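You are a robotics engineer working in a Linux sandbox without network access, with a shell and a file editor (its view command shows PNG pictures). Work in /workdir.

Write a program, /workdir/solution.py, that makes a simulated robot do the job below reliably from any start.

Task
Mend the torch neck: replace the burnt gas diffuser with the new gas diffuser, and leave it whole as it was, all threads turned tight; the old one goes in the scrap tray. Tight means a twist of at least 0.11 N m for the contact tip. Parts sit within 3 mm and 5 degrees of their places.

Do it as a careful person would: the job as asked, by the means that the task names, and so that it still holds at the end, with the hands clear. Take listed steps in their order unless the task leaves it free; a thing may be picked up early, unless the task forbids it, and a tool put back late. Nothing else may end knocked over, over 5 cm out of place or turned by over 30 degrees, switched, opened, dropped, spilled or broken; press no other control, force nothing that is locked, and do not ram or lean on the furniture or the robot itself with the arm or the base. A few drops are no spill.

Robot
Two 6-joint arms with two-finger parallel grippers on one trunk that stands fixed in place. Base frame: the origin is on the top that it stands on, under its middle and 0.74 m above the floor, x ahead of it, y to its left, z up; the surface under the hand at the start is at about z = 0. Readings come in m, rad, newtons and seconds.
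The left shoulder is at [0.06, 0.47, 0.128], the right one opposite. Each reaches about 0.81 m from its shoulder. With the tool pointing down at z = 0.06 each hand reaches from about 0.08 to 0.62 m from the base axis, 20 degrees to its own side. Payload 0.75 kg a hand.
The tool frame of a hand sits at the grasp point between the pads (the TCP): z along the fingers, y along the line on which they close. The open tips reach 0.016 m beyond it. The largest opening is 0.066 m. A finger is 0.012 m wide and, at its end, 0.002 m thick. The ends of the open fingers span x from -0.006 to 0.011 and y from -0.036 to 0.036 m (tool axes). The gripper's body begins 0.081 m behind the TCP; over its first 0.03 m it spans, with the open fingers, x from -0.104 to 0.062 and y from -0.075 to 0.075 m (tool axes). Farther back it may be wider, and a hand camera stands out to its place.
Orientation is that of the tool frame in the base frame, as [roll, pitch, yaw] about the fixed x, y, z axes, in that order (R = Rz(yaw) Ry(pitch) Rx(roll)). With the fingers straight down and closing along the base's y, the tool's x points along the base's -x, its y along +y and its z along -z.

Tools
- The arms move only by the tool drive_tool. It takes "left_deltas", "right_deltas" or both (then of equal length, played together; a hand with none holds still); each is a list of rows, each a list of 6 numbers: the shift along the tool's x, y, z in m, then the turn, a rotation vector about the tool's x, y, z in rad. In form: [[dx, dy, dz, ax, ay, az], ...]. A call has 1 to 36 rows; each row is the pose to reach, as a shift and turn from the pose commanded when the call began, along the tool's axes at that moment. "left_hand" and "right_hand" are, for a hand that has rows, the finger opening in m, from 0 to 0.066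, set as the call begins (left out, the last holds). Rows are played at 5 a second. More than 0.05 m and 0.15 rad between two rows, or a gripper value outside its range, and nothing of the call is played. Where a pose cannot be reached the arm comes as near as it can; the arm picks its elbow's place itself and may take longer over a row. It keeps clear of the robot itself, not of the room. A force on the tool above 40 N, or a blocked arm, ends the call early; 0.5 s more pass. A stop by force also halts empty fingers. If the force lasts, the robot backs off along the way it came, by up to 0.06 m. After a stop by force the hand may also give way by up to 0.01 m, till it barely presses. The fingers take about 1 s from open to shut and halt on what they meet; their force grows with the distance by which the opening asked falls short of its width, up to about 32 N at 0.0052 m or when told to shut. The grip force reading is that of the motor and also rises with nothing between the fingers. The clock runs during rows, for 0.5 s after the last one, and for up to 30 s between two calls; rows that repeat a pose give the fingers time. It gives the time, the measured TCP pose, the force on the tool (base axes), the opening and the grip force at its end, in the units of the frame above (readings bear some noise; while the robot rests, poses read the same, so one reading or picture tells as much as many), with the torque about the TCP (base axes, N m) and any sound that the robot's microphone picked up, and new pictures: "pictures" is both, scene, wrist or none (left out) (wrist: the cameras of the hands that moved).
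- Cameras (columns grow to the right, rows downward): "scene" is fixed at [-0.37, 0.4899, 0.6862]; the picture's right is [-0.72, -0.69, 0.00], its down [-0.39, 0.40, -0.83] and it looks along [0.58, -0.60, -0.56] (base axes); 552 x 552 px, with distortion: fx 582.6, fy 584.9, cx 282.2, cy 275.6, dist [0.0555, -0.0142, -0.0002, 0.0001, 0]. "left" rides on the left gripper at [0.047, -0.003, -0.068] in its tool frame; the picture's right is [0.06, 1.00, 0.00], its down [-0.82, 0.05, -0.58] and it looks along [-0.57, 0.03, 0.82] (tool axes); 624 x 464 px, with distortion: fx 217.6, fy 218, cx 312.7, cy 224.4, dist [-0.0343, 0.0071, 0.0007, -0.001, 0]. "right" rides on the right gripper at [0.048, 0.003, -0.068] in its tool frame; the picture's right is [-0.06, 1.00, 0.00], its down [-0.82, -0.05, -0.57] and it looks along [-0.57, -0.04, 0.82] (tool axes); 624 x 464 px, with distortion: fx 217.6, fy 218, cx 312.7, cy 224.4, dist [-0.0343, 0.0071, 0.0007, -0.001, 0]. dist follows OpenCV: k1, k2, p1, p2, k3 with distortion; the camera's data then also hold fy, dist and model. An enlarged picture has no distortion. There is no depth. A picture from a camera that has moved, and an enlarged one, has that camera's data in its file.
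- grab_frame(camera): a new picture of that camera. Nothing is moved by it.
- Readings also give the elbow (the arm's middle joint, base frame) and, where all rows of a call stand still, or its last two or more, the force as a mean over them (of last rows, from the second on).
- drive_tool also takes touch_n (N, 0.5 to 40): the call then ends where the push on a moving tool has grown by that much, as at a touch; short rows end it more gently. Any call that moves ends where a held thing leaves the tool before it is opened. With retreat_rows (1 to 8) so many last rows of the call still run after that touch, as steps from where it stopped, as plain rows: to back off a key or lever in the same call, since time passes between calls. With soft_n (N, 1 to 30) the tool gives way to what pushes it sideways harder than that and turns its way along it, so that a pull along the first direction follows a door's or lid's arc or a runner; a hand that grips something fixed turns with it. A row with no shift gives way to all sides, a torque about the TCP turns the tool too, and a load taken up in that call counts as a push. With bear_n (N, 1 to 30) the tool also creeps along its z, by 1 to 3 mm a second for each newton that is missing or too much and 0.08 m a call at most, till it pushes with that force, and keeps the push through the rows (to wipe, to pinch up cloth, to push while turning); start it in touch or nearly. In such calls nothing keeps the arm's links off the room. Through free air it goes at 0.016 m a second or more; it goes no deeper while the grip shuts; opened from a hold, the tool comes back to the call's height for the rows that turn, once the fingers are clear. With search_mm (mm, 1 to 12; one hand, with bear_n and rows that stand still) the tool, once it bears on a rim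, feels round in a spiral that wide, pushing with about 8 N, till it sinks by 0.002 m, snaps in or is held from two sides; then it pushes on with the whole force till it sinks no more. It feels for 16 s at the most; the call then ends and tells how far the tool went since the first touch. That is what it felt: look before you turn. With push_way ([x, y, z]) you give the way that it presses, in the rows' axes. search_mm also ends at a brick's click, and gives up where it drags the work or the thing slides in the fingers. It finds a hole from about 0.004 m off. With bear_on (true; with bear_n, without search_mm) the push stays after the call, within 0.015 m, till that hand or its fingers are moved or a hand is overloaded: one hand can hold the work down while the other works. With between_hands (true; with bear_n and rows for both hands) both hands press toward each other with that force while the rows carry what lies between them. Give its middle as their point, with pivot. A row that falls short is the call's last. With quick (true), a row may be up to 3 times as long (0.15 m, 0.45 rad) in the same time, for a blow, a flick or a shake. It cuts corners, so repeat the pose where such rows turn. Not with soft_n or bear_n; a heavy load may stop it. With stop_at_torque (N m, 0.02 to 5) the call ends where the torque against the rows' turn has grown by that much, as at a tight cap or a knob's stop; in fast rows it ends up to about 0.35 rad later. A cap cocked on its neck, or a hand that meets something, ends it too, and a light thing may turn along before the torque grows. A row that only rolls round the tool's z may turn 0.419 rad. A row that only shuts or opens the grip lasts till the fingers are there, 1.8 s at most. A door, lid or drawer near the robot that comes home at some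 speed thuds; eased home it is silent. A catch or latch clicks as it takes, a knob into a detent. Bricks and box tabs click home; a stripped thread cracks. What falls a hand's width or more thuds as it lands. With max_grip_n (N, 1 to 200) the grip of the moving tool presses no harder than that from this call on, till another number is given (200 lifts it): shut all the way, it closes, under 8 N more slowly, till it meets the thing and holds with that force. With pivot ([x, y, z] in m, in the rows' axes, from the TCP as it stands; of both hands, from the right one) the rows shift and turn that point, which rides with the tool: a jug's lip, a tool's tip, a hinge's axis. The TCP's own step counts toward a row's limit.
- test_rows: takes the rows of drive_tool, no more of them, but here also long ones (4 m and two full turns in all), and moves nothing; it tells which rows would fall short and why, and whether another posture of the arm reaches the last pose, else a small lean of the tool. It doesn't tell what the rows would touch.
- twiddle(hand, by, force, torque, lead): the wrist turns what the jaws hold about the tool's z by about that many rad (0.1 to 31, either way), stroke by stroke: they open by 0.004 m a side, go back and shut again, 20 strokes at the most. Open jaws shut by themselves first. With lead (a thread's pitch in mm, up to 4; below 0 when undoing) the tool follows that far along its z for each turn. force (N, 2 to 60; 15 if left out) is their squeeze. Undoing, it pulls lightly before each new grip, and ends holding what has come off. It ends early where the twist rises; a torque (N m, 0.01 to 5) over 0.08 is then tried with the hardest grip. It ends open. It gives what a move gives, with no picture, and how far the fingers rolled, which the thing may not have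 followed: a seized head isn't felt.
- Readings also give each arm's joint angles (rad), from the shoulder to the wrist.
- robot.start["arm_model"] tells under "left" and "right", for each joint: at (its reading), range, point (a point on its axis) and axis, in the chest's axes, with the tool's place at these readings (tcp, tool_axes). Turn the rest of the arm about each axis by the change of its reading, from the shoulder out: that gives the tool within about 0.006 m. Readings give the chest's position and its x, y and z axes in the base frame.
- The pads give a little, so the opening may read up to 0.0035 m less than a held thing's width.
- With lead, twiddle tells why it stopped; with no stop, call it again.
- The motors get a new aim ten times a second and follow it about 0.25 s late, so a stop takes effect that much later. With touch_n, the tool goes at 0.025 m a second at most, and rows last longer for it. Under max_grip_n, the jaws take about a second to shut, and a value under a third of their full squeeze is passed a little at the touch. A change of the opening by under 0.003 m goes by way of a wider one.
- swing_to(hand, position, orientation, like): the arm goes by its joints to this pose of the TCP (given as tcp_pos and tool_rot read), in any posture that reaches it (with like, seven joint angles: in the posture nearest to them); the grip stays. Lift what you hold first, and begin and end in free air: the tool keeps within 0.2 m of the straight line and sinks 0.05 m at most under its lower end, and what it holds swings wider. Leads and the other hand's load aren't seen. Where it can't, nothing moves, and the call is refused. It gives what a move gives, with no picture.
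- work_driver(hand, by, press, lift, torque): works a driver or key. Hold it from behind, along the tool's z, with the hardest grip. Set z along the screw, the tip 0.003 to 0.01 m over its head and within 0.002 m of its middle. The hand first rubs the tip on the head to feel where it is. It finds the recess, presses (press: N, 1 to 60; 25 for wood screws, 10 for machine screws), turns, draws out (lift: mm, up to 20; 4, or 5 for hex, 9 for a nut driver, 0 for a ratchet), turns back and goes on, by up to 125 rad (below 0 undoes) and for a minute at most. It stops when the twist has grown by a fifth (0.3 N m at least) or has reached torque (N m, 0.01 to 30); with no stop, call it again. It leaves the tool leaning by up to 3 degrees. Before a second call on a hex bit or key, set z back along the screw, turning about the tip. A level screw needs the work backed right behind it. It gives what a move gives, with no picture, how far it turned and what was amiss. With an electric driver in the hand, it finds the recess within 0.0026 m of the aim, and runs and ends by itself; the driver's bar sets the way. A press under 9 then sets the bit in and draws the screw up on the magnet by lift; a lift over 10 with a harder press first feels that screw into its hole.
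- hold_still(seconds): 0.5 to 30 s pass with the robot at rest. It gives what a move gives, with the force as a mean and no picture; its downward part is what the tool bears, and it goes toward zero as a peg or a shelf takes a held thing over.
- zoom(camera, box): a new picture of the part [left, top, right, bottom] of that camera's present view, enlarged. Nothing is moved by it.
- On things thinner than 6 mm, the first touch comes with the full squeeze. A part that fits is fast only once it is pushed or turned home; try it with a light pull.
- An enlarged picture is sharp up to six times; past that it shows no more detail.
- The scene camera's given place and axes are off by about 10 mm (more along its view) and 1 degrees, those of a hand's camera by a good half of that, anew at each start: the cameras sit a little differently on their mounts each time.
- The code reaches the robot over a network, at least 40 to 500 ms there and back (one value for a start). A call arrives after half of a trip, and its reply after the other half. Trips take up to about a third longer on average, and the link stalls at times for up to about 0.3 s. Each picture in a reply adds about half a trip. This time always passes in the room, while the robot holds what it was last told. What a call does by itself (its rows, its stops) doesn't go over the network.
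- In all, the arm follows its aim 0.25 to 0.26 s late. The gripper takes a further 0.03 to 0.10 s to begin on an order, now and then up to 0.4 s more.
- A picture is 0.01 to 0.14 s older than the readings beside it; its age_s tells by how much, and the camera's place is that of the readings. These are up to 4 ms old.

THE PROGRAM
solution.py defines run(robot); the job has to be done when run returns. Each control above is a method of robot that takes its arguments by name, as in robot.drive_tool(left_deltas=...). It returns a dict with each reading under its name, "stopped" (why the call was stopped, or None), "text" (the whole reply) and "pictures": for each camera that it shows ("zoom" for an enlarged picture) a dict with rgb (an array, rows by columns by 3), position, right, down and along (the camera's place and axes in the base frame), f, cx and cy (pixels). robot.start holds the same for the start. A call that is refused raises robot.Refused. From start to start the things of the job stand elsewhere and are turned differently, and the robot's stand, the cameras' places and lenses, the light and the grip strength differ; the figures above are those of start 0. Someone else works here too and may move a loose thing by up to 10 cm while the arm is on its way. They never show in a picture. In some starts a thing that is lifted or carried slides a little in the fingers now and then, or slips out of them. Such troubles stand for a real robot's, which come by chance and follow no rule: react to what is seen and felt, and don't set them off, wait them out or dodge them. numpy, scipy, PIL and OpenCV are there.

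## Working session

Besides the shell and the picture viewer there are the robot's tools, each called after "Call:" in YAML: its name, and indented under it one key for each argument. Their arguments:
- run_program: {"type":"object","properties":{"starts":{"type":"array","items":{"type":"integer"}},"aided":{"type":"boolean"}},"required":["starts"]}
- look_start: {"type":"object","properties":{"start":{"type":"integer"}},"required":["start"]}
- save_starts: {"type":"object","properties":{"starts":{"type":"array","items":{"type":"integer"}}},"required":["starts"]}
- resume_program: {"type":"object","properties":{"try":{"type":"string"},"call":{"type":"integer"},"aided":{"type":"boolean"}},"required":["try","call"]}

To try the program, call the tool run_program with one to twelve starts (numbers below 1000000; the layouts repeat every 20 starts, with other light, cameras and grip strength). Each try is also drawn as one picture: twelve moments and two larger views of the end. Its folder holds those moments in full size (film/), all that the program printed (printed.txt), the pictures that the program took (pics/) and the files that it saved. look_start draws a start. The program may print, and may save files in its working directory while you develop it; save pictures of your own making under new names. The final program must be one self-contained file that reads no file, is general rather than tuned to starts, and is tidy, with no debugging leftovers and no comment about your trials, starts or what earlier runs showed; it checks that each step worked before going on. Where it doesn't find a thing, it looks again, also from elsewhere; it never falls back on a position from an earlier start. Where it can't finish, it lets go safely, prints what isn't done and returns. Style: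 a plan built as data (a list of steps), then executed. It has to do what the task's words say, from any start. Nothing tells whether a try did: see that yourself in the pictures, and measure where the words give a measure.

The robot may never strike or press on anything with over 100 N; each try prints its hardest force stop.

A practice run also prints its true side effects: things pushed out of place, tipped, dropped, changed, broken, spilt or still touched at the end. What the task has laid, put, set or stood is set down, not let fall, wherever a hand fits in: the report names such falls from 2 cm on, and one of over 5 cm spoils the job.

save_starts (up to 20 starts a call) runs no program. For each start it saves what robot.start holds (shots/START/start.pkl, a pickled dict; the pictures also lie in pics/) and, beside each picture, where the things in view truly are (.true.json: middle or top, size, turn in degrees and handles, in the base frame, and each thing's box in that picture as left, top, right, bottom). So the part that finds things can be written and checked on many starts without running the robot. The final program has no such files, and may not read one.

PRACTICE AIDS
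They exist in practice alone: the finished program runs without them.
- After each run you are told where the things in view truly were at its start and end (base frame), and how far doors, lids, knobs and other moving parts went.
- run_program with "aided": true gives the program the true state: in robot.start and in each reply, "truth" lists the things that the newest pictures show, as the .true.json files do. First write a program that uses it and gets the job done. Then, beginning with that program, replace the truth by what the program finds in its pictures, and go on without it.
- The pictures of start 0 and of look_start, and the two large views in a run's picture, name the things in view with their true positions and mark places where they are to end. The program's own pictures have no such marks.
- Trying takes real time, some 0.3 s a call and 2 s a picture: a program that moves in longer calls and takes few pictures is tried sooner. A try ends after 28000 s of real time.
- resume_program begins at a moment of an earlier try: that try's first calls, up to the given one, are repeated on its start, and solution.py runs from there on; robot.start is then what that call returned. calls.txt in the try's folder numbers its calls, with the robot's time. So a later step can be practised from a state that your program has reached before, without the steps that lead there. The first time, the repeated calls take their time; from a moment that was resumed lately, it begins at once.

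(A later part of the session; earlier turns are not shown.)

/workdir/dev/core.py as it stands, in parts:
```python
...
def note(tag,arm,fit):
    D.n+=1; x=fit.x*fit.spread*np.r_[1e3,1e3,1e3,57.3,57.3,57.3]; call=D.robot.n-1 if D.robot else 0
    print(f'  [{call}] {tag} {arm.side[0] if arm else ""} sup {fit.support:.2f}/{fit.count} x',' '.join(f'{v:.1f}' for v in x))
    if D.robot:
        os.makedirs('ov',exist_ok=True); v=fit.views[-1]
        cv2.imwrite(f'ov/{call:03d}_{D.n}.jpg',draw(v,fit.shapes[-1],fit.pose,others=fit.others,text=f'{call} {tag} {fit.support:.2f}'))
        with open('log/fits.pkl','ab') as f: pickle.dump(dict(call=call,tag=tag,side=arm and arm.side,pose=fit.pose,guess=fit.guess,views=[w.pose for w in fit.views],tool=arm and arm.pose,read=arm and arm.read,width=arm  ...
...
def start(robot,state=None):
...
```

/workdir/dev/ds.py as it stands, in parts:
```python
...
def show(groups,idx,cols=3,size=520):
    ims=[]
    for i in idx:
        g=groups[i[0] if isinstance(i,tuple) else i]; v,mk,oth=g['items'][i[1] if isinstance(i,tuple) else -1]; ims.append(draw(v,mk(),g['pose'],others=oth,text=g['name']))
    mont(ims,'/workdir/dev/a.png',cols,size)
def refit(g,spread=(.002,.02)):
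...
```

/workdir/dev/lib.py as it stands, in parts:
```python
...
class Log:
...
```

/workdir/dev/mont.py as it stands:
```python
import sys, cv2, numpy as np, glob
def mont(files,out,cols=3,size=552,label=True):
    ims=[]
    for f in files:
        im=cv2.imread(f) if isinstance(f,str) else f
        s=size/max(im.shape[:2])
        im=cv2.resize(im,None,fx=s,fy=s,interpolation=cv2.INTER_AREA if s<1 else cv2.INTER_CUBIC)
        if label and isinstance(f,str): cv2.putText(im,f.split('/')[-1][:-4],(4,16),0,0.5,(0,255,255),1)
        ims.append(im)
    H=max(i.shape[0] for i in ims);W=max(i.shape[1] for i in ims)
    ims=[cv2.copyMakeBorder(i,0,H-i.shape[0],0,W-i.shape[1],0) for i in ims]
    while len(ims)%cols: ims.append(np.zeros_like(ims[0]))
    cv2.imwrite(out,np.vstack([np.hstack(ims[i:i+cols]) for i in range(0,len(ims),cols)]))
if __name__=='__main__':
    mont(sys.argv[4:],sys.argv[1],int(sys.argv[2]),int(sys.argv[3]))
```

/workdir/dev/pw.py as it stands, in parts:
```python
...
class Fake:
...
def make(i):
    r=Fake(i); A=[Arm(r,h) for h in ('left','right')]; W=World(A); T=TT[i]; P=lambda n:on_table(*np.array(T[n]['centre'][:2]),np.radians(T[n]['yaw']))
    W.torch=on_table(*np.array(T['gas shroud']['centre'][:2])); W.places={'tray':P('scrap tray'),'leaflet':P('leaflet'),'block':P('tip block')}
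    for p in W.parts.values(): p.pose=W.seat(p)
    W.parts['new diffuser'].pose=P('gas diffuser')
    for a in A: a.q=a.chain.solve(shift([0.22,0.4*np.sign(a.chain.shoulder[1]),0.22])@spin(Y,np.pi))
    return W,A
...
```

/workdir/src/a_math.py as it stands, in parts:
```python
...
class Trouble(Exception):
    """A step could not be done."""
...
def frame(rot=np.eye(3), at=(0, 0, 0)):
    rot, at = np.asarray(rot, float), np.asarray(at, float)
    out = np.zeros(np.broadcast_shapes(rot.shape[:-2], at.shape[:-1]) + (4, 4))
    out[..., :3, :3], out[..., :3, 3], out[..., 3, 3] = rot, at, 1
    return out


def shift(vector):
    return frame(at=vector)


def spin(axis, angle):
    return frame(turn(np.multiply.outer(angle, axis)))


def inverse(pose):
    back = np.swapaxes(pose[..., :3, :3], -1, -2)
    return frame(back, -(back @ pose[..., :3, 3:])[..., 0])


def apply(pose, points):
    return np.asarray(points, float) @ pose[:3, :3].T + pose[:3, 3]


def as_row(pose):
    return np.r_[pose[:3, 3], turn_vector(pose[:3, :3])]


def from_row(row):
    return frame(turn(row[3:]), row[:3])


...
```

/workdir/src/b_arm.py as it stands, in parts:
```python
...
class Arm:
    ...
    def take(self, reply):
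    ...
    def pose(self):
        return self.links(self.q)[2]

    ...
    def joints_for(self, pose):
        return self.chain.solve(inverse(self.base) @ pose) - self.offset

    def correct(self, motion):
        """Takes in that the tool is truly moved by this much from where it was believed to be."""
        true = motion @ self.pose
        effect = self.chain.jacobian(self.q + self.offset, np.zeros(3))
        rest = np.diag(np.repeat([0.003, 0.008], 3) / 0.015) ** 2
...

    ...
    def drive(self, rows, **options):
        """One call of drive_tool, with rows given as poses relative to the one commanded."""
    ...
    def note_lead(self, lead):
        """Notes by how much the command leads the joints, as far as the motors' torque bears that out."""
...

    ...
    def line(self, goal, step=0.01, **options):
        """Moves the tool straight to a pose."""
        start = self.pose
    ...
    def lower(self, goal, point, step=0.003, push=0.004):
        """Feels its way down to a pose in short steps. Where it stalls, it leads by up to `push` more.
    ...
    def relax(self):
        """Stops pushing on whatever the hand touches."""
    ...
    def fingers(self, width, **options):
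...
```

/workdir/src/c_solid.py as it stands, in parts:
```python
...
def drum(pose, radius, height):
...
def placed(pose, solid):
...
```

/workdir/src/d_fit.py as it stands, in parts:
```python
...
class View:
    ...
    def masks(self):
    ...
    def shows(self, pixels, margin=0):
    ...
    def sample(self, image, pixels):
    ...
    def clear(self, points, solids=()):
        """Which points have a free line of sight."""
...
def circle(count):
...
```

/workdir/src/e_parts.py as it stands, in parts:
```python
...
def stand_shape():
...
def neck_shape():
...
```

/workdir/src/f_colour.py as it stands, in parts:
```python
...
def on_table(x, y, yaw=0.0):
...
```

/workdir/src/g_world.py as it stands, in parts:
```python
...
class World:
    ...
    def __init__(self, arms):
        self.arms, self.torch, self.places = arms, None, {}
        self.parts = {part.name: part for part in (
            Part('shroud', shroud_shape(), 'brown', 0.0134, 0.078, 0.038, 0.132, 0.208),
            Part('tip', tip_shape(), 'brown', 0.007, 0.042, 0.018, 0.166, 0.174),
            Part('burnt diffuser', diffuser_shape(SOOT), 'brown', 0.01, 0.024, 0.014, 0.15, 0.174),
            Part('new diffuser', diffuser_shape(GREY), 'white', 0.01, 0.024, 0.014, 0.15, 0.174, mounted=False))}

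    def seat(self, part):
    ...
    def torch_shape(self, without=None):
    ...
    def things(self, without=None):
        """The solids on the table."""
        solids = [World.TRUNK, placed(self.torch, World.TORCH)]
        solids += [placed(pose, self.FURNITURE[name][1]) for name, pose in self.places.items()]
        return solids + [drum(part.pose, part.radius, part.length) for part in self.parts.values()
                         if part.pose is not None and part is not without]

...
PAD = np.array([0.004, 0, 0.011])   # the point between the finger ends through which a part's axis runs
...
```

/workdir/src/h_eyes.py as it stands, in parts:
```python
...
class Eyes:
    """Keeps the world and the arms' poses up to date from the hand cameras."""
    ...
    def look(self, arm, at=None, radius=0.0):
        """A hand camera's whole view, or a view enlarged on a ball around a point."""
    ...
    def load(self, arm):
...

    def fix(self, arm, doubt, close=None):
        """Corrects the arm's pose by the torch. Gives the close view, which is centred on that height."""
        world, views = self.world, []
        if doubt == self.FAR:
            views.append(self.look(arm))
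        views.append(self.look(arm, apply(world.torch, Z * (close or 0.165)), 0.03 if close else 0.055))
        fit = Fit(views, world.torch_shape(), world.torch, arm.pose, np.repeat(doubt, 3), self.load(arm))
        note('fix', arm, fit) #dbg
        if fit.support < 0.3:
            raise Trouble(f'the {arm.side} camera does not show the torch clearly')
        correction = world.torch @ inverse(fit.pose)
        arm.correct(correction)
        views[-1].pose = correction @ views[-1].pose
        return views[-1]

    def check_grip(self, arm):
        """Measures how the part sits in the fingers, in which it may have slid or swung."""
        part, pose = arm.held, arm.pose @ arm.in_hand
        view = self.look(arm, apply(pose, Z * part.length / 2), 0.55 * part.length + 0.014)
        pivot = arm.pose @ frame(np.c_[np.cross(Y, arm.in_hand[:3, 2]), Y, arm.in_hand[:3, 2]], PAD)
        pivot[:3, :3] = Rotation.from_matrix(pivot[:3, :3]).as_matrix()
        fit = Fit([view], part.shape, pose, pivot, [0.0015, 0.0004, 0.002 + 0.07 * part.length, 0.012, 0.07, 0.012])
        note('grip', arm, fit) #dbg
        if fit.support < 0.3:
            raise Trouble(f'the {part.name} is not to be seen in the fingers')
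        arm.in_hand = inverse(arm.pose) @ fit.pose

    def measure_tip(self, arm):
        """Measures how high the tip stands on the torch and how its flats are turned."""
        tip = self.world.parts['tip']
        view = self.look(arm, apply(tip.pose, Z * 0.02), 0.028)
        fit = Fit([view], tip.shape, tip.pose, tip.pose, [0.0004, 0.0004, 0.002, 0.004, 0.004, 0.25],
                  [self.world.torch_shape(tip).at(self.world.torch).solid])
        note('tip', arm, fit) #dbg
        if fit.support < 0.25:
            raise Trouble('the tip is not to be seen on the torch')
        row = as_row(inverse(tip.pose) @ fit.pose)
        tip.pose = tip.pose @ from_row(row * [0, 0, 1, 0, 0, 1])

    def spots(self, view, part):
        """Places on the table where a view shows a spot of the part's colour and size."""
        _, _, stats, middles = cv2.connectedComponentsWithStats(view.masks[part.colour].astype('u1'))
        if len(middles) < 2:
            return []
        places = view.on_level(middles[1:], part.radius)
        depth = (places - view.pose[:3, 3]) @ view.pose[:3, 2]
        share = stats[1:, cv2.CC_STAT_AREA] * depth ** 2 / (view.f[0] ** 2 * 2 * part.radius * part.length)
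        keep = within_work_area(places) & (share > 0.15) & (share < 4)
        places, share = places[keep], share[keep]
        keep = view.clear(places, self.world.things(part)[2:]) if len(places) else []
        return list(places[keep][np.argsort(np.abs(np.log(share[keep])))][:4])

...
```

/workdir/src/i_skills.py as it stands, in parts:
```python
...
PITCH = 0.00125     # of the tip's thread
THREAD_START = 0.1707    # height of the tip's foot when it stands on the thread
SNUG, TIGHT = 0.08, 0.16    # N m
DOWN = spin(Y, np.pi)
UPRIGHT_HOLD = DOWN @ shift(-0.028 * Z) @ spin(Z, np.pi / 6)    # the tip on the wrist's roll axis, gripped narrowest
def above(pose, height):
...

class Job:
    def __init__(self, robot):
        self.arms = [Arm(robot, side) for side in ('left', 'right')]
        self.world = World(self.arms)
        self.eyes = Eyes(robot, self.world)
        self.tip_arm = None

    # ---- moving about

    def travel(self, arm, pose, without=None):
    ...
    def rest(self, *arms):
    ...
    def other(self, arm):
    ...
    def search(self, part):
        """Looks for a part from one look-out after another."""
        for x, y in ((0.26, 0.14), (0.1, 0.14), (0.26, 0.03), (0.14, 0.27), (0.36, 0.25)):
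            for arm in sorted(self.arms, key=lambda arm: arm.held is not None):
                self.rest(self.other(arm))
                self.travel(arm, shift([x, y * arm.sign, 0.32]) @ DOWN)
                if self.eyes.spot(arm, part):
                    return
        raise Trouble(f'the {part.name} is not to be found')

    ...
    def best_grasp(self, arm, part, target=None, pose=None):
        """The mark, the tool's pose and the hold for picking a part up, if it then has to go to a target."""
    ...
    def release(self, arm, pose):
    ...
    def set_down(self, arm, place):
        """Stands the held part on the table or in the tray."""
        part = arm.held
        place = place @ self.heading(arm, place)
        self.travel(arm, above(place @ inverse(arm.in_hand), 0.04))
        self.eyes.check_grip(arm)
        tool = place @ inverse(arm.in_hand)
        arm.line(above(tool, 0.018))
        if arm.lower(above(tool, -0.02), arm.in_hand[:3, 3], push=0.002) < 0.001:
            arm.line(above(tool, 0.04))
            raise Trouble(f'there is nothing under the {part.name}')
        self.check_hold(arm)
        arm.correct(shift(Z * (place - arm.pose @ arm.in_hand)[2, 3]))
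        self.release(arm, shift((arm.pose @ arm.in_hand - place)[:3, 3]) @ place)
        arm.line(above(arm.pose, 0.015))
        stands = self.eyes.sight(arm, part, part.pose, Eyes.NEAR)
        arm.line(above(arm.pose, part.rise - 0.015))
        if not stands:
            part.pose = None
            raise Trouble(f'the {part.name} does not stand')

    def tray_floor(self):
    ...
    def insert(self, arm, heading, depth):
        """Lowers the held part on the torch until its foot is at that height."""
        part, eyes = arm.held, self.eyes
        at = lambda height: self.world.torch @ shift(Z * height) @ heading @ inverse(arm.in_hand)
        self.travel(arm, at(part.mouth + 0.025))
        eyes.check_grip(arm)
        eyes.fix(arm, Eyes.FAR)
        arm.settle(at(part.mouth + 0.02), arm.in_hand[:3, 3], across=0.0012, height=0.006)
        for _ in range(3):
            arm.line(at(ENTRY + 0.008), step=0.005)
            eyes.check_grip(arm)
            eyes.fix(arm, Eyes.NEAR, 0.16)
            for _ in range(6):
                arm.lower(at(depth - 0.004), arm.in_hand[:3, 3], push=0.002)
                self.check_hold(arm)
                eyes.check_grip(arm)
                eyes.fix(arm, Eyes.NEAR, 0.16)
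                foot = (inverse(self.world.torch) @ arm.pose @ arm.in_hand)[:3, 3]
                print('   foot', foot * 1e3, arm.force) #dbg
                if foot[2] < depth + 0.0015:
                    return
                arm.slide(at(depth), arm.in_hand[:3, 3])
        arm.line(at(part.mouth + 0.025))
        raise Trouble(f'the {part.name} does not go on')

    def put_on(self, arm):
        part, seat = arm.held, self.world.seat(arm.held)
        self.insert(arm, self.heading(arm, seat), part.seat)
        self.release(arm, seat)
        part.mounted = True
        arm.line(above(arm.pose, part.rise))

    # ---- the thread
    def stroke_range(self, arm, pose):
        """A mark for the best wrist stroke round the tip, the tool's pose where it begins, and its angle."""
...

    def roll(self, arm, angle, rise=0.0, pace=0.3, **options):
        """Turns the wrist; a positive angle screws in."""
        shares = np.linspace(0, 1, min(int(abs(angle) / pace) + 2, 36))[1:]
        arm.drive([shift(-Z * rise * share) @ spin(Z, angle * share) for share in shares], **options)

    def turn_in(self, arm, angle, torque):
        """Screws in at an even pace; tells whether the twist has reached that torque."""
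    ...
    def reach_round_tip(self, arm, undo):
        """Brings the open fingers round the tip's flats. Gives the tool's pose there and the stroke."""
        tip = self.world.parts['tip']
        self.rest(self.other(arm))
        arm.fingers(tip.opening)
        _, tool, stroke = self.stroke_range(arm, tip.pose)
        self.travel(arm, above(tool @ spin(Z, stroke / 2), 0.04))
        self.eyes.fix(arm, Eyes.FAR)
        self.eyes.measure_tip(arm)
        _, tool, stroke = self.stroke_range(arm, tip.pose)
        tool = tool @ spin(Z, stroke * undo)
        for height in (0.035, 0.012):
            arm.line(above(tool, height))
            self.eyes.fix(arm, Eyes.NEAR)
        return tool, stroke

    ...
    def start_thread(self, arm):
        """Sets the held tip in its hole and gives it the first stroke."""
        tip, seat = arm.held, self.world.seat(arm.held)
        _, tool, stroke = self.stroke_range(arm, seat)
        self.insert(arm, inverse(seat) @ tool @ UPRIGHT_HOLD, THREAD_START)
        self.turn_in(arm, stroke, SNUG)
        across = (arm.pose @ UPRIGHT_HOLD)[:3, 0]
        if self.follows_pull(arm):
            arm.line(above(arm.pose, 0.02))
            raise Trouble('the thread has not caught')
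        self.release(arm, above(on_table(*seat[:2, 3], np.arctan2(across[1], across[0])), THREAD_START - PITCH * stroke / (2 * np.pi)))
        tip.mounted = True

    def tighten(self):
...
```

```bash
cd /workdir; cat runs/038_start2/printed.txt | cut -c1-170 | head -150
```

```text
        lead [ -4. -27.] felt [ -7. -17.]
        lead [-12. -13.] felt [ -5. -11.]
     [194] r to [292.191  -9.283 227.   ] miss [ 2.7  0.4 -4. ] dq [  762  1248 -1821     2   582 -2520] err [-6 10 -3  4 -1 -5] 
        lead [ -2. -16.] felt [ -5. -11.]
  [195] grip r sup 0.72/95 x 1.2 -1.8 -0.8 0.6 0.2 -0.1
  [197] fix r sup 0.61/568 x 0.3 0.4 0.5 -0.5 -0.1 -0.2
        lead [-42.   1.] felt [-43. -10.]
     [198] r to [294.271  -9.651 223.13 ] miss [-0.6  0.4  1.9] dq [  0 -11  21  -1 -11  -4] err [ 1 -1 -5  1  1  6] 
        lead [-43.  -4.] felt [-43. -10.]
        lead [-39. -10.] felt [-36. -10.]
     [199] r to [293.989  -9.845 224.119] miss [-0.5  0.2  0.6] dq [-1  0  3 -1  0 -6] err [ 1 -4  6  1 -5 -3] 
        lead [-43.  -4.] felt [-36. -10.]
        lead [-43.  -4.] felt [-36.  -7.]
     [200] r to [294.145 -10.391 210.8  ] miss [-0.8  0.1  0. ] dq [ -1 -29 101  -2 -68  -1] err [1 0 0 2 1 2] 
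        lead [-43.  -4.] felt [-36.  -7.]
  [201] grip r sup 0.77/93 x -0.4 0.3 0.3 -0.2 0.3 -0.0
  [202] fix r sup 0.53/189 x 0.1 0.0 -1.3 0.4 0.5 -0.1
        lead [-49.  12.] felt [-37.  -7.]
     [203] r to [293.693 -10.207 206.531] miss [0.1 0.3 1.5] dq [ -1 -10  28  -1 -23  -4] err [  0   6 -16   1  12   4] 
        lead [-33. -18.] felt [-33.  -5.]
     [204] r to [293.693 -10.207 203.04 ] miss [-0.8 -2.1  1.1] dq [  0 -11  37  -1 -28  -4] err [ -1 -10  14   1  -2   4] 
        lead [-43.  -4.] felt [-33.  -5.]
        lead [  5. -19.] felt [ -2. -10.]
     [205] r to [293.693 -10.207 201.172] miss [ 0.7 -1.1  2.8] dq [ 1  7 -3 -1 -6 -4] err [ 0 -7  3 -5 -1 -4] 
        lead [-2. -3.] felt [ 5. -1.]
     [206] r to [293.693 -10.207 198.905] miss [-0.3  1.2  0.3] dq [ 0  4 10  5 -9  4] err [ 4  0 -1 -5 -5 -4] 
        lead [-2. -4.] felt [ 5. -1.]
        lead [-40.   1.] felt [-45.  -7.]
     [207] r to [293.693 -10.207 196.198] miss [-0.2  1.1  3. ] dq [-4 -3 15  5 -7  4] err [ 0 -3 -5  3 -2 -4] 
        lead [-15.  -7.] felt [-28.  -6.]
     [208] r to [293.693 -10.207 194.162] miss [-0.3  1.   5. ] dq [ 0  1 16 -3 -7  4] err [  0 -11   3   3 -10  -2] 
  [209] grip r sup 0.81/94 x -0.6 0.3 -0.6 1.0 -1.0 -0.2
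  [210] fix r sup 0.59/139 x 0.4 0.0 0.8 0.3 -0.0 -0.0
   foot [  0.115   0.929 170.976] [ 7.6 18.2  6.5]
        lead [-20. -12.] felt [-33. -16.]
   turn 4.1887902047863905 0.08 None 0.013
        lead [-15. -17.] felt [ -5. -15.]
     [212] r to [291.016  -9.233 206.348] miss [ 0.2  0.  -7.2] dq [  0   8 -39   0  30   0] err [ 0 13  1  1  4  1] 
   pulled [ 0.147  0.032 -0.13 ] 0.0128 None
        lead [-23.  -8.] felt [-22. -19.]
        lead [-24.  -7.] felt [-12. -14.]
  [219] fix r sup 0.66/726 x 1.4 -0.4 -0.1 -0.7 0.9 0.2
  [220] tip r sup 0.80/117 x -0.0 0.1 -0.1 -0.0 -0.1 -0.1
  [222] fix r sup 0.70/343 x -0.5 -0.6 0.4 -0.0 0.4 0.1
  [224] fix r sup 0.69/336 x -0.1 -1.2 -0.6 0.0 0.1 -0.0
   turn 4.1887902047863905 0.08 None 0.0128
   turned 4.179820225730689 tip at 0.1689837388987556
   turn 4.1887902047863905 0.08 None 0.0128
   turned 4.18378510817186 tip at 0.16815140129775583
   turn 4.1887902047863905 0.08 None 0.0128
   turned 4.181010153381575 tip at 0.16731961575647072
   turn 4.1887902047863905 0.08 None 0.0128
   turned 4.182854458434067 tip at 0.16648746330235353
   turn 4.1887902047863905 0.08 None 0.0128
   turned 4.1794935613121975 tip at 0.16565597947747404
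   turn 4.1887902047863905 0.08 stopped in row 3 (right hand): the torque grew by the amount asked; the commanded pose is now the measured one 0.0128
  [269] fix r sup 0.71/292 x -0.1 -1.0 0.0 0.1 0.4 -0.0
  [270] tip r sup 0.88/116 x 0.1 -0.0 0.0 -0.0 -0.0 0.3
   turned 0.2363781090078474 tip at 0.16564534395356134
   turn 0.8 0.16 stopped in row 5 (right hand): the torque grew by the amount asked; the commanded pose is now the measured one 0.013
  [278] fix r sup 0.63/293 x 0.2 -0.5 0.2 0.0 -0.0 -0.0
  [279] tip r sup 0.90/115 x 0.2 -0.1 -0.0 -0.0 -0.0 3.7
   turned 0.0766346102654425 tip at 0.16559885308923444
  [286] sight shroud l sup 0.98/109 x -2.3 5.5 -4.7 1.6 0.3 0.0
  [289] sight shroud l sup 0.88/136 x 2.5 -1.1 -0.0 0.4 0.3 0.0
  [295] grip l sup 0.79/123 x 0.8 1.2 0.3 -0.0 1.0 0.0
        lead [-29.  -6.] felt [-39.  -5.]
     [296] l to [290.553  -3.484 281.405] miss [0.2 2.2 2.6] dq [ 446 -654  587 -853 -120 1268] err [ 3 -7  2 -3  4  4] 
        lead [-36.  -4.] felt [-39.  -5.]
  [297] grip l sup 0.89/122 x -0.3 0.2 0.0 -0.0 -0.3 0.0
  [299] fix l sup 0.74/214 x 2.0 -0.7 -6.9 -1.1 -2.4 0.3
        lead [-35.  -5.] felt [-38.  -4.]
     [300] l to [291.112  -3.865 276.649] miss [1.  0.3 0.1] dq [ -6 -32  69   5 -73   1] err [ 3  0  1 -3 -2  4] 
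        lead [-35.  -4.] felt [-38.  -4.]
        lead [-35.  -4.] felt [-35.  -7.]
     [301] l to [291.207  -3.924 276.506] miss [-0.1  0.2  0.1] dq [-2  0  1  0  0  2] err [-1  0  0  5  1 -6] 
        lead [-35.  -4.] felt [-35.  -7.]
        lead [ 5. -6.] felt [-7. -5.]
     [302] l to [290.404  -3.888 230.397] miss [-0.6  0.5  3.4] dq [   0    8  146  -59 -149   79] err [-1 -7  2  3 -3 -1] 
        lead [-2. -4.] felt [-7. -5.]
  [303] grip l sup 0.88/123 x 0.7 0.2 -1.1 0.0 0.3 0.0
  [304] fix l sup 0.53/112 x -0.6 1.0 -0.7 -0.2 -0.2 0.2
        lead [-5. -1.] felt [-3. -7.]
     [305] l to [290.077  -3.211 229.924] miss [-1.6 -1.4 -0.6] dq [  3   2   9 -10 -10  12] err [-4  3 -3  2  1 -3] 
        lead [-2. -4.] felt [-3. -7.]
        lead [-18.  -7.] felt [-19.  -4.]
     [306] l to [290.077  -3.211 226.345] miss [-0.7  0.1 -1.4] dq [  4  -1  12  -7 -12  10] err [ 1  1  3 -8  1  6] 
        lead [-18.  -4.] felt [-19.  -4.]
        lead [-4. -1.] felt [-1. -4.]
     [307] l to [290.077  -3.211 222.013] miss [ 0.2 -0.   1.9] dq [ -1   2   9   1 -14   2] err [ 3 -1 -3 -9  4 10] 
        lead [-3. -0.] felt [-2. -4.]
     [308] l to [290.077  -3.211 219.077] miss [ 0.8 -0.3  1.4] dq [ -3   3  11   4 -12  -4] err [ 3  1 -4 -9  3 11] 
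        lead [-2. -4.] felt [-2. -4.]
        lead [-2. -7.] felt [-4. -4.]
     [309] l to [290.077  -3.211 217.563] miss [ 1.1  0.8 -1.1] dq [-3  0  8  7 -7 -8] err [  0   0   3   9  -4 -10] 
        lead [-2. -4.] felt [-4. -4.]
        lead [-2.  2.] felt [-3. -5.]
     [310] l to [290.077  -3.211 213.322] miss [-0.4 -0.3  1.5] dq [  0   3   7 -16  -8  19] err [ 0  0 -6  1  8 -1] 
        lead [-1. -1.] felt [-4. -3.]
     [311] l to [290.077  -3.211 209.84 ] miss [-0.3 -0.1  1.4] dq [  0   2  15  -7 -18   9] err [ 0 -1 -3 -2  4  5] 
        lead [-2. -4.] felt [-4. -3.]
        lead [-2. -8.] felt [-2. -4.]
     [312] l to [290.077  -3.211 208.257] miss [ 0.3  0.7 -1.1] dq [ 0  2  7 -1 -9 -2] err [ 1  0  4 -2 -3  5] 
        lead [-2. -4.] felt [-2. -4.]
        lead [-4. -2.] felt [-1. -4.]
     [313] l to [290.077  -3.211 204.2  ] miss [ 1.   0.  -0.1] dq [-1  3  6 -5 -9  3] err [ 1  2 -2  5  1 -3] 
        lead [-2. -4.] felt [-1. -4.]
        lead [-1. -6.] felt [ 0. -4.]
     [314] l to [290.077  -3.211 201.039] miss [-0.1 -0.1 -0.1] dq [ -1   1  10 -11 -10  10] err [ -3  -1   2  10  -4 -11] 
        lead [-2. -4.] felt [ 0. -4.]
        lead [-1. -3.] felt [-6. -6.]
     [315] l to [290.077  -3.211 197.878] miss [-0.1 -0.5  1.3] dq [  3   3   6 -16  -5  18] err [ 1 -1 -1 -7 -2 -2] 
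        lead [2. 1.] felt [7. 1.]
     [316] l to [290.077  -3.211 194.24 ] miss [-0.  -0.9  4.2] dq [-1  4  9  0 -9 11] err [  2  -4  -5 -12   2  15] 
  [317] grip l sup 0.86/123 x -0.5 -0.2 0.5 0.1 0.8 -0.0
  [318] fix l sup 0.93/28 x 0.0 1.4 0.0 -0.1 0.0 0.1
   foot [ -1.734  -0.756 149.703] [ 2.1 -3.2 10.2]
        lead [3. 0.] felt [9. 1.]
        lead [ 4. -1.] felt [ 6. -3.]
        lead [ 5. -3.] felt [ 5. -2.]
        lead [ 4. -2.] felt [ 4. -0.]
        lead [ 1. -4.] felt [-6. -6.]
        lead [-2. -0.] felt [-4. -5.]
     [324] l to [290.335  -3.511 192.836] miss [0.1 0.3 0. ] dq [ -5   0  12   7 -23 -10] err [ 3  1 -4 -7  9  4] 
        lead [-2. -4.] felt [-4. -5.]
        lead [-3. -4.] felt [ 1. -3.]
     [325] l to [290.335  -3.511 189.947] miss [ 0.3 -0.1 -0.2] dq [ -3   1  10   0 -17   4] err [  3   1   0 -12   1  11] 
        lead [-3. -4.] felt [ 1. -3.]
        lead [-2. -6.] felt [-5. -4.]
     [326] l to [290.335  -3.511 186.863] miss [-0.1 -0.1 -0.6] dq [ -3   2   7   5 -10  -3] err [ -4   0   2  18  -6 -24] 
        lead [-2. -4.] felt [-5. -4.]
        lead [-2. -5.] felt [-1. -3.]
     [327] l to [290.335  -3.511 183.063] miss [-0.1 -0.3 -0. ] dq [  4   4   7 -27  -5  34] err [ 0  0  1 -3 -3 10] 
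        lead [-2. -4.] felt [-1. -3.]
        lead [ 1. -2.] felt [-1. -4.]
     [328] l to [290.335  -3.511 180.042] miss [-0.1  0.1  1.7] dq [ 0  3  5 -5 -5 -1] err [-1 -3 -2  6  2 -7] 
        lead [2. 1.] felt [ 6. -1.]
     [329] l to [290.335  -3.511 176.695] miss [ 0.8 -0.1  3.6] dq [  1   6   9 -15 -12  17] err [ -1  -4  -5  13   2 -18] 
        lead [3. 4.] felt [19.  1.]
     [330] l to [290.335  -3.511 175.255] miss [ 0.9 -0.3  5. ] dq [  1   6   8 -17  -6  23] err [  1  -5  -8   5   6 -10] 
  [331] grip l sup 0.90/123 x -0.1 -0.2 0.6 0.0 1.6 -0.0
  [332] fix l sup 0.15/4 x -0.1 0.4 0.4 -0.0 -0.0 0.0
Traceback (most recent call last):
  File "solution.py", line 8, in run
    J.put_on(L); J.rest(L)
    ~~~~~~~~^^^
```

```bash
cd /workdir; cat > dev/pulltest.py <<'E'
from core import *
def test(robot):
    R=Log(robot); arm=Arm(R,'left') if 0 else None
    return R
E
cat > solution.py <<'E'
import sys; sys.path.insert(0,'/workdir/dev')
from core import *
def run(robot):
    J=start(robot,'/workdir/runs/038_start2/s14.pkl' if robot.start['t']>300 else '/workdir/runs/021_start2/s1.pkl'); W=J.world; P=W.parts; L,R=J.arms; E=J.eyes
    L.take(robot.start); L.aim=L.q.copy(); L.note_lead(np.zeros(6)); sh=P['shroud']; L.held=None; sh.mounted=True; sh.pose=W.seat(sh)
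    L.relax(); L.fingers(sh.opening); home=L.pose
    def height():
        v=E.look(L,apply(W.torch,Z*0.135),0.03); g=W.seat(sh)
        f=Fit([v],stand_shape()+neck_shape(),W.torch,L.pose,np.repeat(Eyes.NEAR,3),[placed(g,sh.shape.solid)]); g=f.pose@shift(Z*0.132)
        h=Fit([v],sh.shape,g,g,[0.0005,0.0005,0.004,0.005,0.005,0]); return (inverse(f.pose)@h.pose)[:3,3]*1e3,round(f.support,2),round(h.support,2)
    print(height())
    for n in (1,2,3,5,8,12):
        L.line(home); L.fingers(0.0,max_grip_n=n); L.drive([np.eye(4)]*5); w=L.width; b=L.pose[2,3]
        L.line(above(home,0.008),step=0.002); print(n,'squeeze',L.squeeze,w,'rose',round((L.pose[2,3]-b)*1e3,1),L.stopped)
        L.fingers(sh.opening); print('    ',height())
E
```

```text
(no output)
```

Call:
resume_program:
  try: "038_start2"
  call: 330

```text
start 2: the program ran to its end; ended at 740 s after 39 calls; force stops 0; side effects: none; picture: runs/039_start2/film.png
truly, at the start (base frame, m): gas diffuser middle [0.118, -0.215, 0.012], turned 131.0 degrees; contact tip middle [0.29, -0.01, 0.187], turned -90.0 degrees; gas shroud middle [0.29, -0.01, 0.171], turned -90.0 degrees; scrap tray top [0.254, 0.243, 0.004], turned -106.0 degrees; scrap tray middle [0.254, 0.243, 0.015], turned -106.0 degrees; tip block middle [0.357, -0.241, 0.01], turned -83.0 degrees; clipboard middle [0.57, -0.45, 0.009], turned -86.0 degrees
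truly, at the end (base frame, m): contact tip middle [0.29, -0.01, 0.187], turned 139.0 degrees; gas shroud middle [0.29, -0.01, 0.171], turned -135.0 degrees; burnt gas diffuser middle [0.253, 0.245, 0.016], turned -46.0 degrees; scrap tray top [0.255, 0.242, 0.004], turned -106.0 degrees; tip block middle [0.357, -0.241, 0.01], turned -83.0 degrees; leaflet middle [0.544, -0.068, 0.133], turned -88.0 degrees; scrap tray middle [0.255, 0.242, 0.015], turned -106.0 degrees; clipboard middle [0.57, -0.45, 0.009], turned -86.0 degrees
(array([ -0.432,   0.16 , 131.759]), np.float64(0.51), np.float64(0.6))
1 squeeze 2.5 0.0269 rose 3.5 None
     (array([ -0.415,  -0.062, 131.571]), np.float64(0.55), np.float64(0.54))
2 squeeze 1.9 0.0269 rose 2.9 None
     (array([ -0.295,   0.057, 131.571]), np.float64(0.49), np.float64(0.54))
3 squeeze 4.1 0.0269 rose 2.0 None
     (array([ -0.41 ,   0.181, 131.761]), np.float64(0.46), np.float64(0.56))
5 squeeze 5.2 0.0269 rose 0.9 None
     (array([ -0.351,  -0.001, 131.551]), np.float64(0.49), np.float64(0.55))
8 squeeze 7.4 0.0269 rose 1.2 None
     (array([ -0.422,   0.127, 131.712]), np.float64(0.48), np.float64(0.57))
12 squeeze 11.3 0.0267 rose 0.2 None
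     (array([ -0.419,   0.031, 131.725]), np.float64(0.44), np.float64(0.55))
```

Call:
resume_program:
  try: "021_start2"
  call: 31

```text
start 2: the program ran to its end; ended at 131 s after 39 calls; force stops 0; side effects: none; picture: runs/040_start2/film.png
truly, at the start (base frame, m): gas diffuser middle [0.118, -0.215, 0.012], turned 131.0 degrees; contact tip middle [0.29, -0.01, 0.187], turned -90.0 degrees; gas shroud middle [0.29, -0.01, 0.171], turned -90.0 degrees; scrap tray top [0.254, 0.243, 0.004], turned -106.0 degrees; scrap tray middle [0.254, 0.243, 0.015], turned -106.0 degrees; tip block middle [0.357, -0.241, 0.01], turned -83.0 degrees; clipboard middle [0.57, -0.45, 0.009], turned -86.0 degrees
truly, at the end (base frame, m): gas diffuser middle [0.118, -0.215, 0.012], turned 131.0 degrees; contact tip middle [0.29, -0.01, 0.187], turned -90.0 degrees; gas shroud middle [0.29, -0.01, 0.172], turned -91.0 degrees; scrap tray top [0.254, 0.243, 0.004], turned -106.0 degrees; tip block middle [0.357, -0.241, 0.01], turned -83.0 degrees; leaflet middle [0.544, -0.068, 0.133], turned -88.0 degrees; scrap tray middle [0.254, 0.243, 0.015], turned -106.0 degrees; clipboard middle [0.57, -0.45, 0.009], turned -86.0 degrees
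(array([ -0.923,  -0.721, 132.71 ]), np.float64(0.47), np.float64(0.4))
1 squeeze 1.1 0.0262 rose 3.1 None
     (array([ -0.786,  -0.686, 131.758]), np.float64(0.4), np.float64(0.4))
2 squeeze 2.4 0.0262 rose 4.7 None
     (array([ -0.692,  -0.42 , 128.328]), np.float64(0.45), np.float64(0.41))
3 squeeze 4.0 0.026 rose 2.9 None
     (array([ -0.526,  -0.068, 129.709]), np.float64(0.46), np.float64(0.38))
5 squeeze 4.1 0.026 rose 1.8 None
     (array([ -0.799,  -0.599, 131.934]), np.float64(0.44), np.float64(0.46))
8 squeeze 8.0 0.026 rose 0.7 None
     (array([ -0.712,  -0.509, 130.436]), np.float64(0.44), np.float64(0.45))
12 squeeze 12.1 0.0258 rose 1.1 None
     (array([ -0.854,  -0.698, 133.683]), np.float64(0.44), np.float64(0.42))
```

```bash
cd /workdir; python - <<'E'
p='src/h_eyes.py'; s=open(p).read()
a=s.index("    def fix(self"); b=s.index("    def spots(self")
s=s[:a]+'''    def fix(self, arm, doubt, close=None):
        """Corrects the arm's pose by the torch, if wanted from a close view that is centred on some height."""
        world, views = self.world, []
        if doubt == self.FAR:
            views.append(self.look(arm))
        views.append(self.look(arm, apply(world.torch, Z * (close or 0.165)), 0.03 if close else 0.055))
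        fit = Fit(views, world.torch_shape(), world.torch, arm.pose, np.repeat(doubt, 3), self.load(arm))
        note('fix', arm, fit) #dbg
        if fit.support > 0.4:
            arm.correct(world.torch @ inverse(fit.pose))
        elif doubt == self.NEAR:
            self.fix(arm, self.FAR)
        else:
            raise Trouble(f'the {arm.side} camera does not show the torch clearly')

    def check_grip(self, arm):
        """Measures how the part sits in the fingers, in which it may have slid or swung."""
        part, pose = arm.held, arm.pose @ arm.in_hand
        view = self.look(arm, apply(pose, Z * part.length / 2), 0.55 * part.length + 0.014)
        pivot = arm.pose @ frame(np.c_[np.cross(Y, arm.in_hand[:3, 2]), Y, arm.in_hand[:3, 2]], PAD)
        pivot[:3, :3] = Rotation.from_matrix(pivot[:3, :3]).as_matrix()
        fits = []
        for scale in (1, 2.5):
            spread = [0.0015 * scale, 0.0004, (0.002 + 0.07 * part.length) * scale, 0.012, 0.07 * scale ** 1.5, 0.012]
            fits.append(Fit([view], part.shape, pose, pivot, spread))
            note('grip', arm, fits[-1]) #dbg
            if fits[-1].support > 0.65:
                break
        fit = max(fits, key=lambda fit: fit.support)
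        if fit.support < 0.35:
            raise Trouble(f'the {part.name} is not to be seen in the fingers')
        arm.in_hand = inverse(arm.pose) @ fit.pose

    def on_torch(self, arm, part, guess):
        """Tells whether a part is on the torch, and if so notes how high it stands and how it is turned."""
        view = self.look(arm, apply(guess, Z * part.length / 2), 0.5 * part.length + 0.008)
        turning = 0.25 * (part.name == 'tip')
        fit = Fit([view], part.shape, guess, guess, [0.0004, 0.0004, 0.002, 0.004, 0.004, turning],
                  [self.world.torch_shape(part).at(self.world.torch).solid])
        note('on torch ' + part.name, arm, fit) #dbg
        if fit.support > 0.45:
            part.pose, part.mounted = guess @ from_row(as_row(inverse(guess) @ fit.pose) * [0, 0, 1, 0, 0, 1]), True
        return fit.support > 0.45

    def measure(self, arm, part):
        if not self.on_torch(arm, part, part.pose):
            raise Trouble(f'the {part.name} is not to be seen on the torch')

'''+s[b:]
s+='''
    def still_bare(self, arm, place):
        """Tells whether nothing has come to stand on a place under the hand."""
        view = self.look(arm)
        disc = place[:3, 3] + np.vstack([circle(6 * k) * 0.006 * k for k in range(1, 6)])
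        pixels = view.pixels(disc[view.clear(disc, self.load(arm))])
        pixels = pixels[view.shows(pixels)]
        foreign = np.any([view.sample(view.masks[colour], pixels) for colour in ('red', 'white', 'wood')], axis=0)
        print('   foreign', foreign.sum(), len(pixels)) #dbg
        return foreign.sum() < 4
'''
open(p,'w').write(s)

p='src/i_skills.py'; s=open(p).read()
s=s.replace("self.eyes.measure_tip(arm)","self.eyes.measure(arm, tip)")
s=s.replace("class Job:\n","class Skills:\n    \"\"\"What the arms can do with the parts.\"\"\"\n\n")
s=s.replace("            eyes.fix(arm, Eyes.NEAR, 0.16)\n            for _","            eyes.fix(arm, Eyes.NEAR, 0.16)\n            for _")
s=s.replace("""                eyes.fix(arm, Eyes.NEAR, 0.16)
                foot =""","""                eyes.fix(arm, Eyes.NEAR, np.clip((arm.pose @ arm.in_hand)[2, 3] - 0.013, 0.115, 0.16))
                foot =""")
s=s.replace("""        self.release(arm, seat)
        part.mounted = True
        arm.line(above(arm.pose, part.rise))
""","""        arm.lower(above(arm.pose, -0.01), arm.in_hand[:3, 3], push=0.005)
        self.release(arm, seat)
        part.mounted = True
        arm.line(above(arm.pose, part.rise))
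        self.eyes.fix(arm, Eyes.NEAR)
        self.eyes.measure(arm, part)
""")
s=s.replace('''    def roll(self, arm, angle, rise=0.0, pace=0.3, **options):
        """Turns the wrist; a positive angle screws in."""
        shares = np.linspace(0, 1, min(int(abs(angle) / pace) + 2, 36))[1:]
        arm.drive([shift(-Z * rise * share) @ spin(Z, angle * share) for share in shares], **options)
''','''    def roll(self, arm, angle, rise=0.0, pace=0.3, **options):
        """Turns the hand about the tip's axis; a positive angle screws in."""
        axis = arm.in_hand if arm.held else UPRIGHT_HOLD
        shares = np.linspace(0, 1, min(int(abs(angle) / pace) + 2, 36))[1:]
        arm.drive([axis @ shift(Z * rise * share) @ spin(Z, -angle * share) @ inverse(axis) for share in shares], **options)
''')
s=s.replace('''        _, tool, stroke = self.stroke_range(arm, seat)
        self.insert(arm, inverse(seat) @ tool @ UPRIGHT_HOLD, THREAD_START)
        self.turn_in(arm, stroke, SNUG)
        across = (arm.pose @ UPRIGHT_HOLD)[:3, 0]
''','''        self.rest(self.other(arm))
        self.insert(arm, inverse(seat) @ self.stroke_range(arm, seat)[1] @ UPRIGHT_HOLD, THREAD_START)
        self.turn_in(arm, np.pi / 2, SNUG)
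        across = (arm.pose @ arm.in_hand)[:3, 0]
''')
s=s.replace('''above(on_table(*seat[:2, 3], np.arctan2(across[1], across[0])), THREAD_START - PITCH * stroke / (2 * np.pi)))
        tip.mounted = True
''','''above(on_table(*seat[:2, 3], np.arctan2(across[1], across[0])), THREAD_START))
        tip.mounted = True
        arm.line(above(arm.pose, 0.035))
''')
s=s.replace("SNUG, TIGHT = 0.08, 0.16","SNUG, TIGHT = 0.08, 0.18")
s=s.replace("""        self.travel(arm, above(place @ inverse(arm.in_hand), 0.04))
        self.eyes.check_grip(arm)
""","""        self.travel(arm, above(place @ inverse(arm.in_hand), 0.045))
        self.eyes.check_grip(arm)
        if place[2, 3] == 0 and not self.eyes.still_bare(arm, place):
            self.world.strays.append(drum(place, 0.03, 0.03))
            raise Trouble(f'something stands where the {part.name} was to go')
""")
open(p,'w').write(s)
p='src/g_world.py'; s=open(p).read()
s=s.replace("self.arms, self.torch, self.places = arms, None, {}","self.arms, self.torch, self.places, self.strays = arms, None, {}, []")
s=s.replace("solids = [World.TRUNK, placed(self.torch, World.TORCH)]","solids = [World.TRUNK, placed(self.torch, World.TORCH), *self.strays]")
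open(p,'w').write(s)
E
cat > dev/plan20.py <<'E'
from pw import *
for i in range(20):
    r=Fake(i); J=Skills(r); W0,A=make(i); W=J.world; W.torch,W.places=W0.torch,W0.places
    for k,p in W.parts.items(): p.pose=W0.parts[k].pose
    for a in J.arms: a.q=a.joints_for(shift([0.23,0.41*a.sign,0.14])@spin(Z,-0.33*a.sign)@DOWN)
    P=W.parts; out=f'{i:2d} T{(W.torch[:2,3]*100).round(0)} N{(P["new diffuser"].pose[:2,3]*100).round(0)} Y{(W.places["tray"][:2,3]*100).round(0)}'.ljust(42)
    def g(a,p,t=None):
        m,tool,h=J.best_grasp(a,P[p],t); return f'{m:.2f}@{np.degrees(np.arctan2(-h[0,2],-h[2,2])):3.0f} ' if m>0 else '   -     '
    o={a:g(a,'shroud') for a in J.arms}; P['shroud'].pose=None; P['shroud'].mounted=False
    for a in J.arms: m,_,st=J.stroke_range(a,P['tip'].pose); o[a]+=f'tip {m:5.2f}/{st:.0f} '
    for a in J.arms: out+='|'+o[a]+g(a,'burnt diffuser')+g(a,'burnt diffuser',J.tray_floor())+g(a,'new diffuser',W.seat(P['new diffuser']))
    print(out)
E
cd dev; python plan20.py
```

```text
 0 T[19. -6.] N[9. 3.] Y[14. 16.]         |0.94@ 45 tip -0.32/1 0.76@ 45 0.45@ 15 0.57@ 25 |0.91@ 45 tip  0.69/4 0.74@ 45 0.27@ 15 0.51@ 25 
 1 T[24. -6.] N[17. -8.] Y[16. 15.]       |0.95@ 45 tip -0.32/1 0.77@ 45 0.45@ 15 0.71@ 35 |0.90@ 45 tip  0.69/4 0.73@ 45 0.19@ 15 0.81@ 45 
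 2 T[29. -1.] N[ 12. -22.] Y[25. 24.]     |0.92@ 45 tip -0.32/1 0.75@ 45 0.45@ 15 0.84@ 45 |0.92@ 45 tip  0.66/4 0.75@ 45    -     0.83@ 45 
 3 T[24. -6.] N[ 20. -12.] Y[23. 20.]     |0.95@ 45 tip -0.32/1 0.77@ 45 0.45@ 15 0.67@ 35 |0.90@ 45 tip  0.69/4 0.73@ 45    -     0.81@ 45 
 4 T[19.  4.] N[17. -7.] Y[ 7. 17.]       |0.88@ 45 tip  0.69/4 0.74@ 45 0.45@ 15 0.58@ 25 |0.93@ 45 tip -0.10/1 0.76@ 45 0.12@ 25 0.84@ 45 
 5 T[ 9. -6.] N[  2. -24.] Y[ 5. 17.]     |0.92@ 45 tip -0.32/1 0.75@ 45 0.45@ 15    -     |0.90@ 45 tip  0.68/4 0.73@ 45 0.07@ 45 0.81@ 45 
 6 T[19. -1.] N[ 18. -10.] Y[ 9. 21.]     |0.89@ 45 tip  0.69/4 0.75@ 45 0.45@ 15 0.71@ 35 |0.88@ 45 tip  0.69/4 0.75@ 45 0.02@-30 0.83@ 45 
 7 T[24.  4.] N[30. 11.] Y[15. 29.]       |0.90@ 45 tip  0.69/4 0.73@ 45 0.44@ 15 0.45@ 15 |0.92@ 45 tip -0.32/1 0.77@ 45 0.01@-60    -     
 8 T[14. -1.] N[12. -6.] Y[ 8. 19.]       |0.91@ 45 tip  0.69/4 0.74@ 45 0.44@ 15 0.27@-15 |0.90@ 45 tip  0.69/4 0.74@ 45 0.12@ 25 0.81@ 45 
 9 T[34. -6.] N[ 20. -11.] Y[29. 19.]     |0.99@ 45 tip -0.32/1 0.81@ 45 0.27@ 25 0.89@ 45 |0.91@ 45 tip  0.69/4 0.74@ 45 0.03@-45 0.82@ 45 
10 T[24. -6.] N[15. -6.] Y[23. 16.]       |0.95@ 45 tip -0.32/1 0.77@ 45 0.45@ 15 0.72@ 35 |0.90@ 45 tip  0.69/4 0.73@ 45 0.12@ 25 0.71@ 35 
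11 T[24. -6.] N[ 23. -12.] Y[15. 19.]     |0.95@ 45 tip -0.32/1 0.77@ 45 0.45@ 15 0.35@ 45 |0.90@ 45 tip  0.69/4 0.73@ 45 0.12@ 25 0.81@ 45 
12 T[24. -6.] N[31.  8.] Y[11. 16.]       |0.95@ 45 tip -0.32/1 0.77@ 45 0.45@ 15 0.85@ 45 |0.90@ 45 tip  0.69/4 0.73@ 45 0.12@ 25 0.68@ 45 
13 T[ 9. -1.] N[ 12. -16.] Y[ 8. 24.]     |0.91@ 45 tip  0.66/4 0.74@ 45 0.45@ 15 0.82@ 45 |0.91@ 45 tip  0.66/4 0.74@ 45    -     0.82@ 45 
14 T[24.  4.] N[15. -2.] Y[19. 29.]       |0.90@ 45 tip  0.69/4 0.73@ 45 0.44@ 15 0.58@ 25 |0.92@ 45 tip -0.32/1 0.77@ 45 0.05@ 60 0.85@ 45 
15 T[24. -6.] N[19. -9.] Y[23. 16.]       |0.95@ 45 tip -0.32/1 0.77@ 45 0.45@ 15 0.43@ 35 |0.90@ 45 tip  0.69/4 0.73@ 45 0.12@ 25 0.81@ 45 
16 T[14. -6.] N[  4. -10.] Y[ 7. 19.]     |0.91@ 45 tip -0.32/1 0.74@ 45 0.44@ 15 0.00@ 15 |0.90@ 45 tip  0.69/4 0.73@ 45 0.12@ 25 0.81@ 45 
17 T[24.  4.] N[16. -9.] Y[11. 15.]       |0.90@ 45 tip  0.69/4 0.73@ 45 0.44@ 15 0.72@ 35 |0.92@ 45 tip -0.32/1 0.77@ 45 0.27@ 15 0.85@ 45 
18 T[14. -6.] N[  9. -12.] Y[ 4. 16.]     |0.91@ 45 tip -0.32/1 0.74@ 45 0.44@ 15 0.14@ 15 |0.90@ 45 tip  0.69/4 0.73@ 45 0.20@ 15 0.71@ 35 
19 T[34. -6.] N[21. -4.] Y[21.  8.]       |0.99@ 45 tip -0.32/1 0.81@ 45 0.28@ 25 0.77@ 45 |0.91@ 45 tip  0.69/4 0.74@ 45 0.45@ 15 0.82@ 45 
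```

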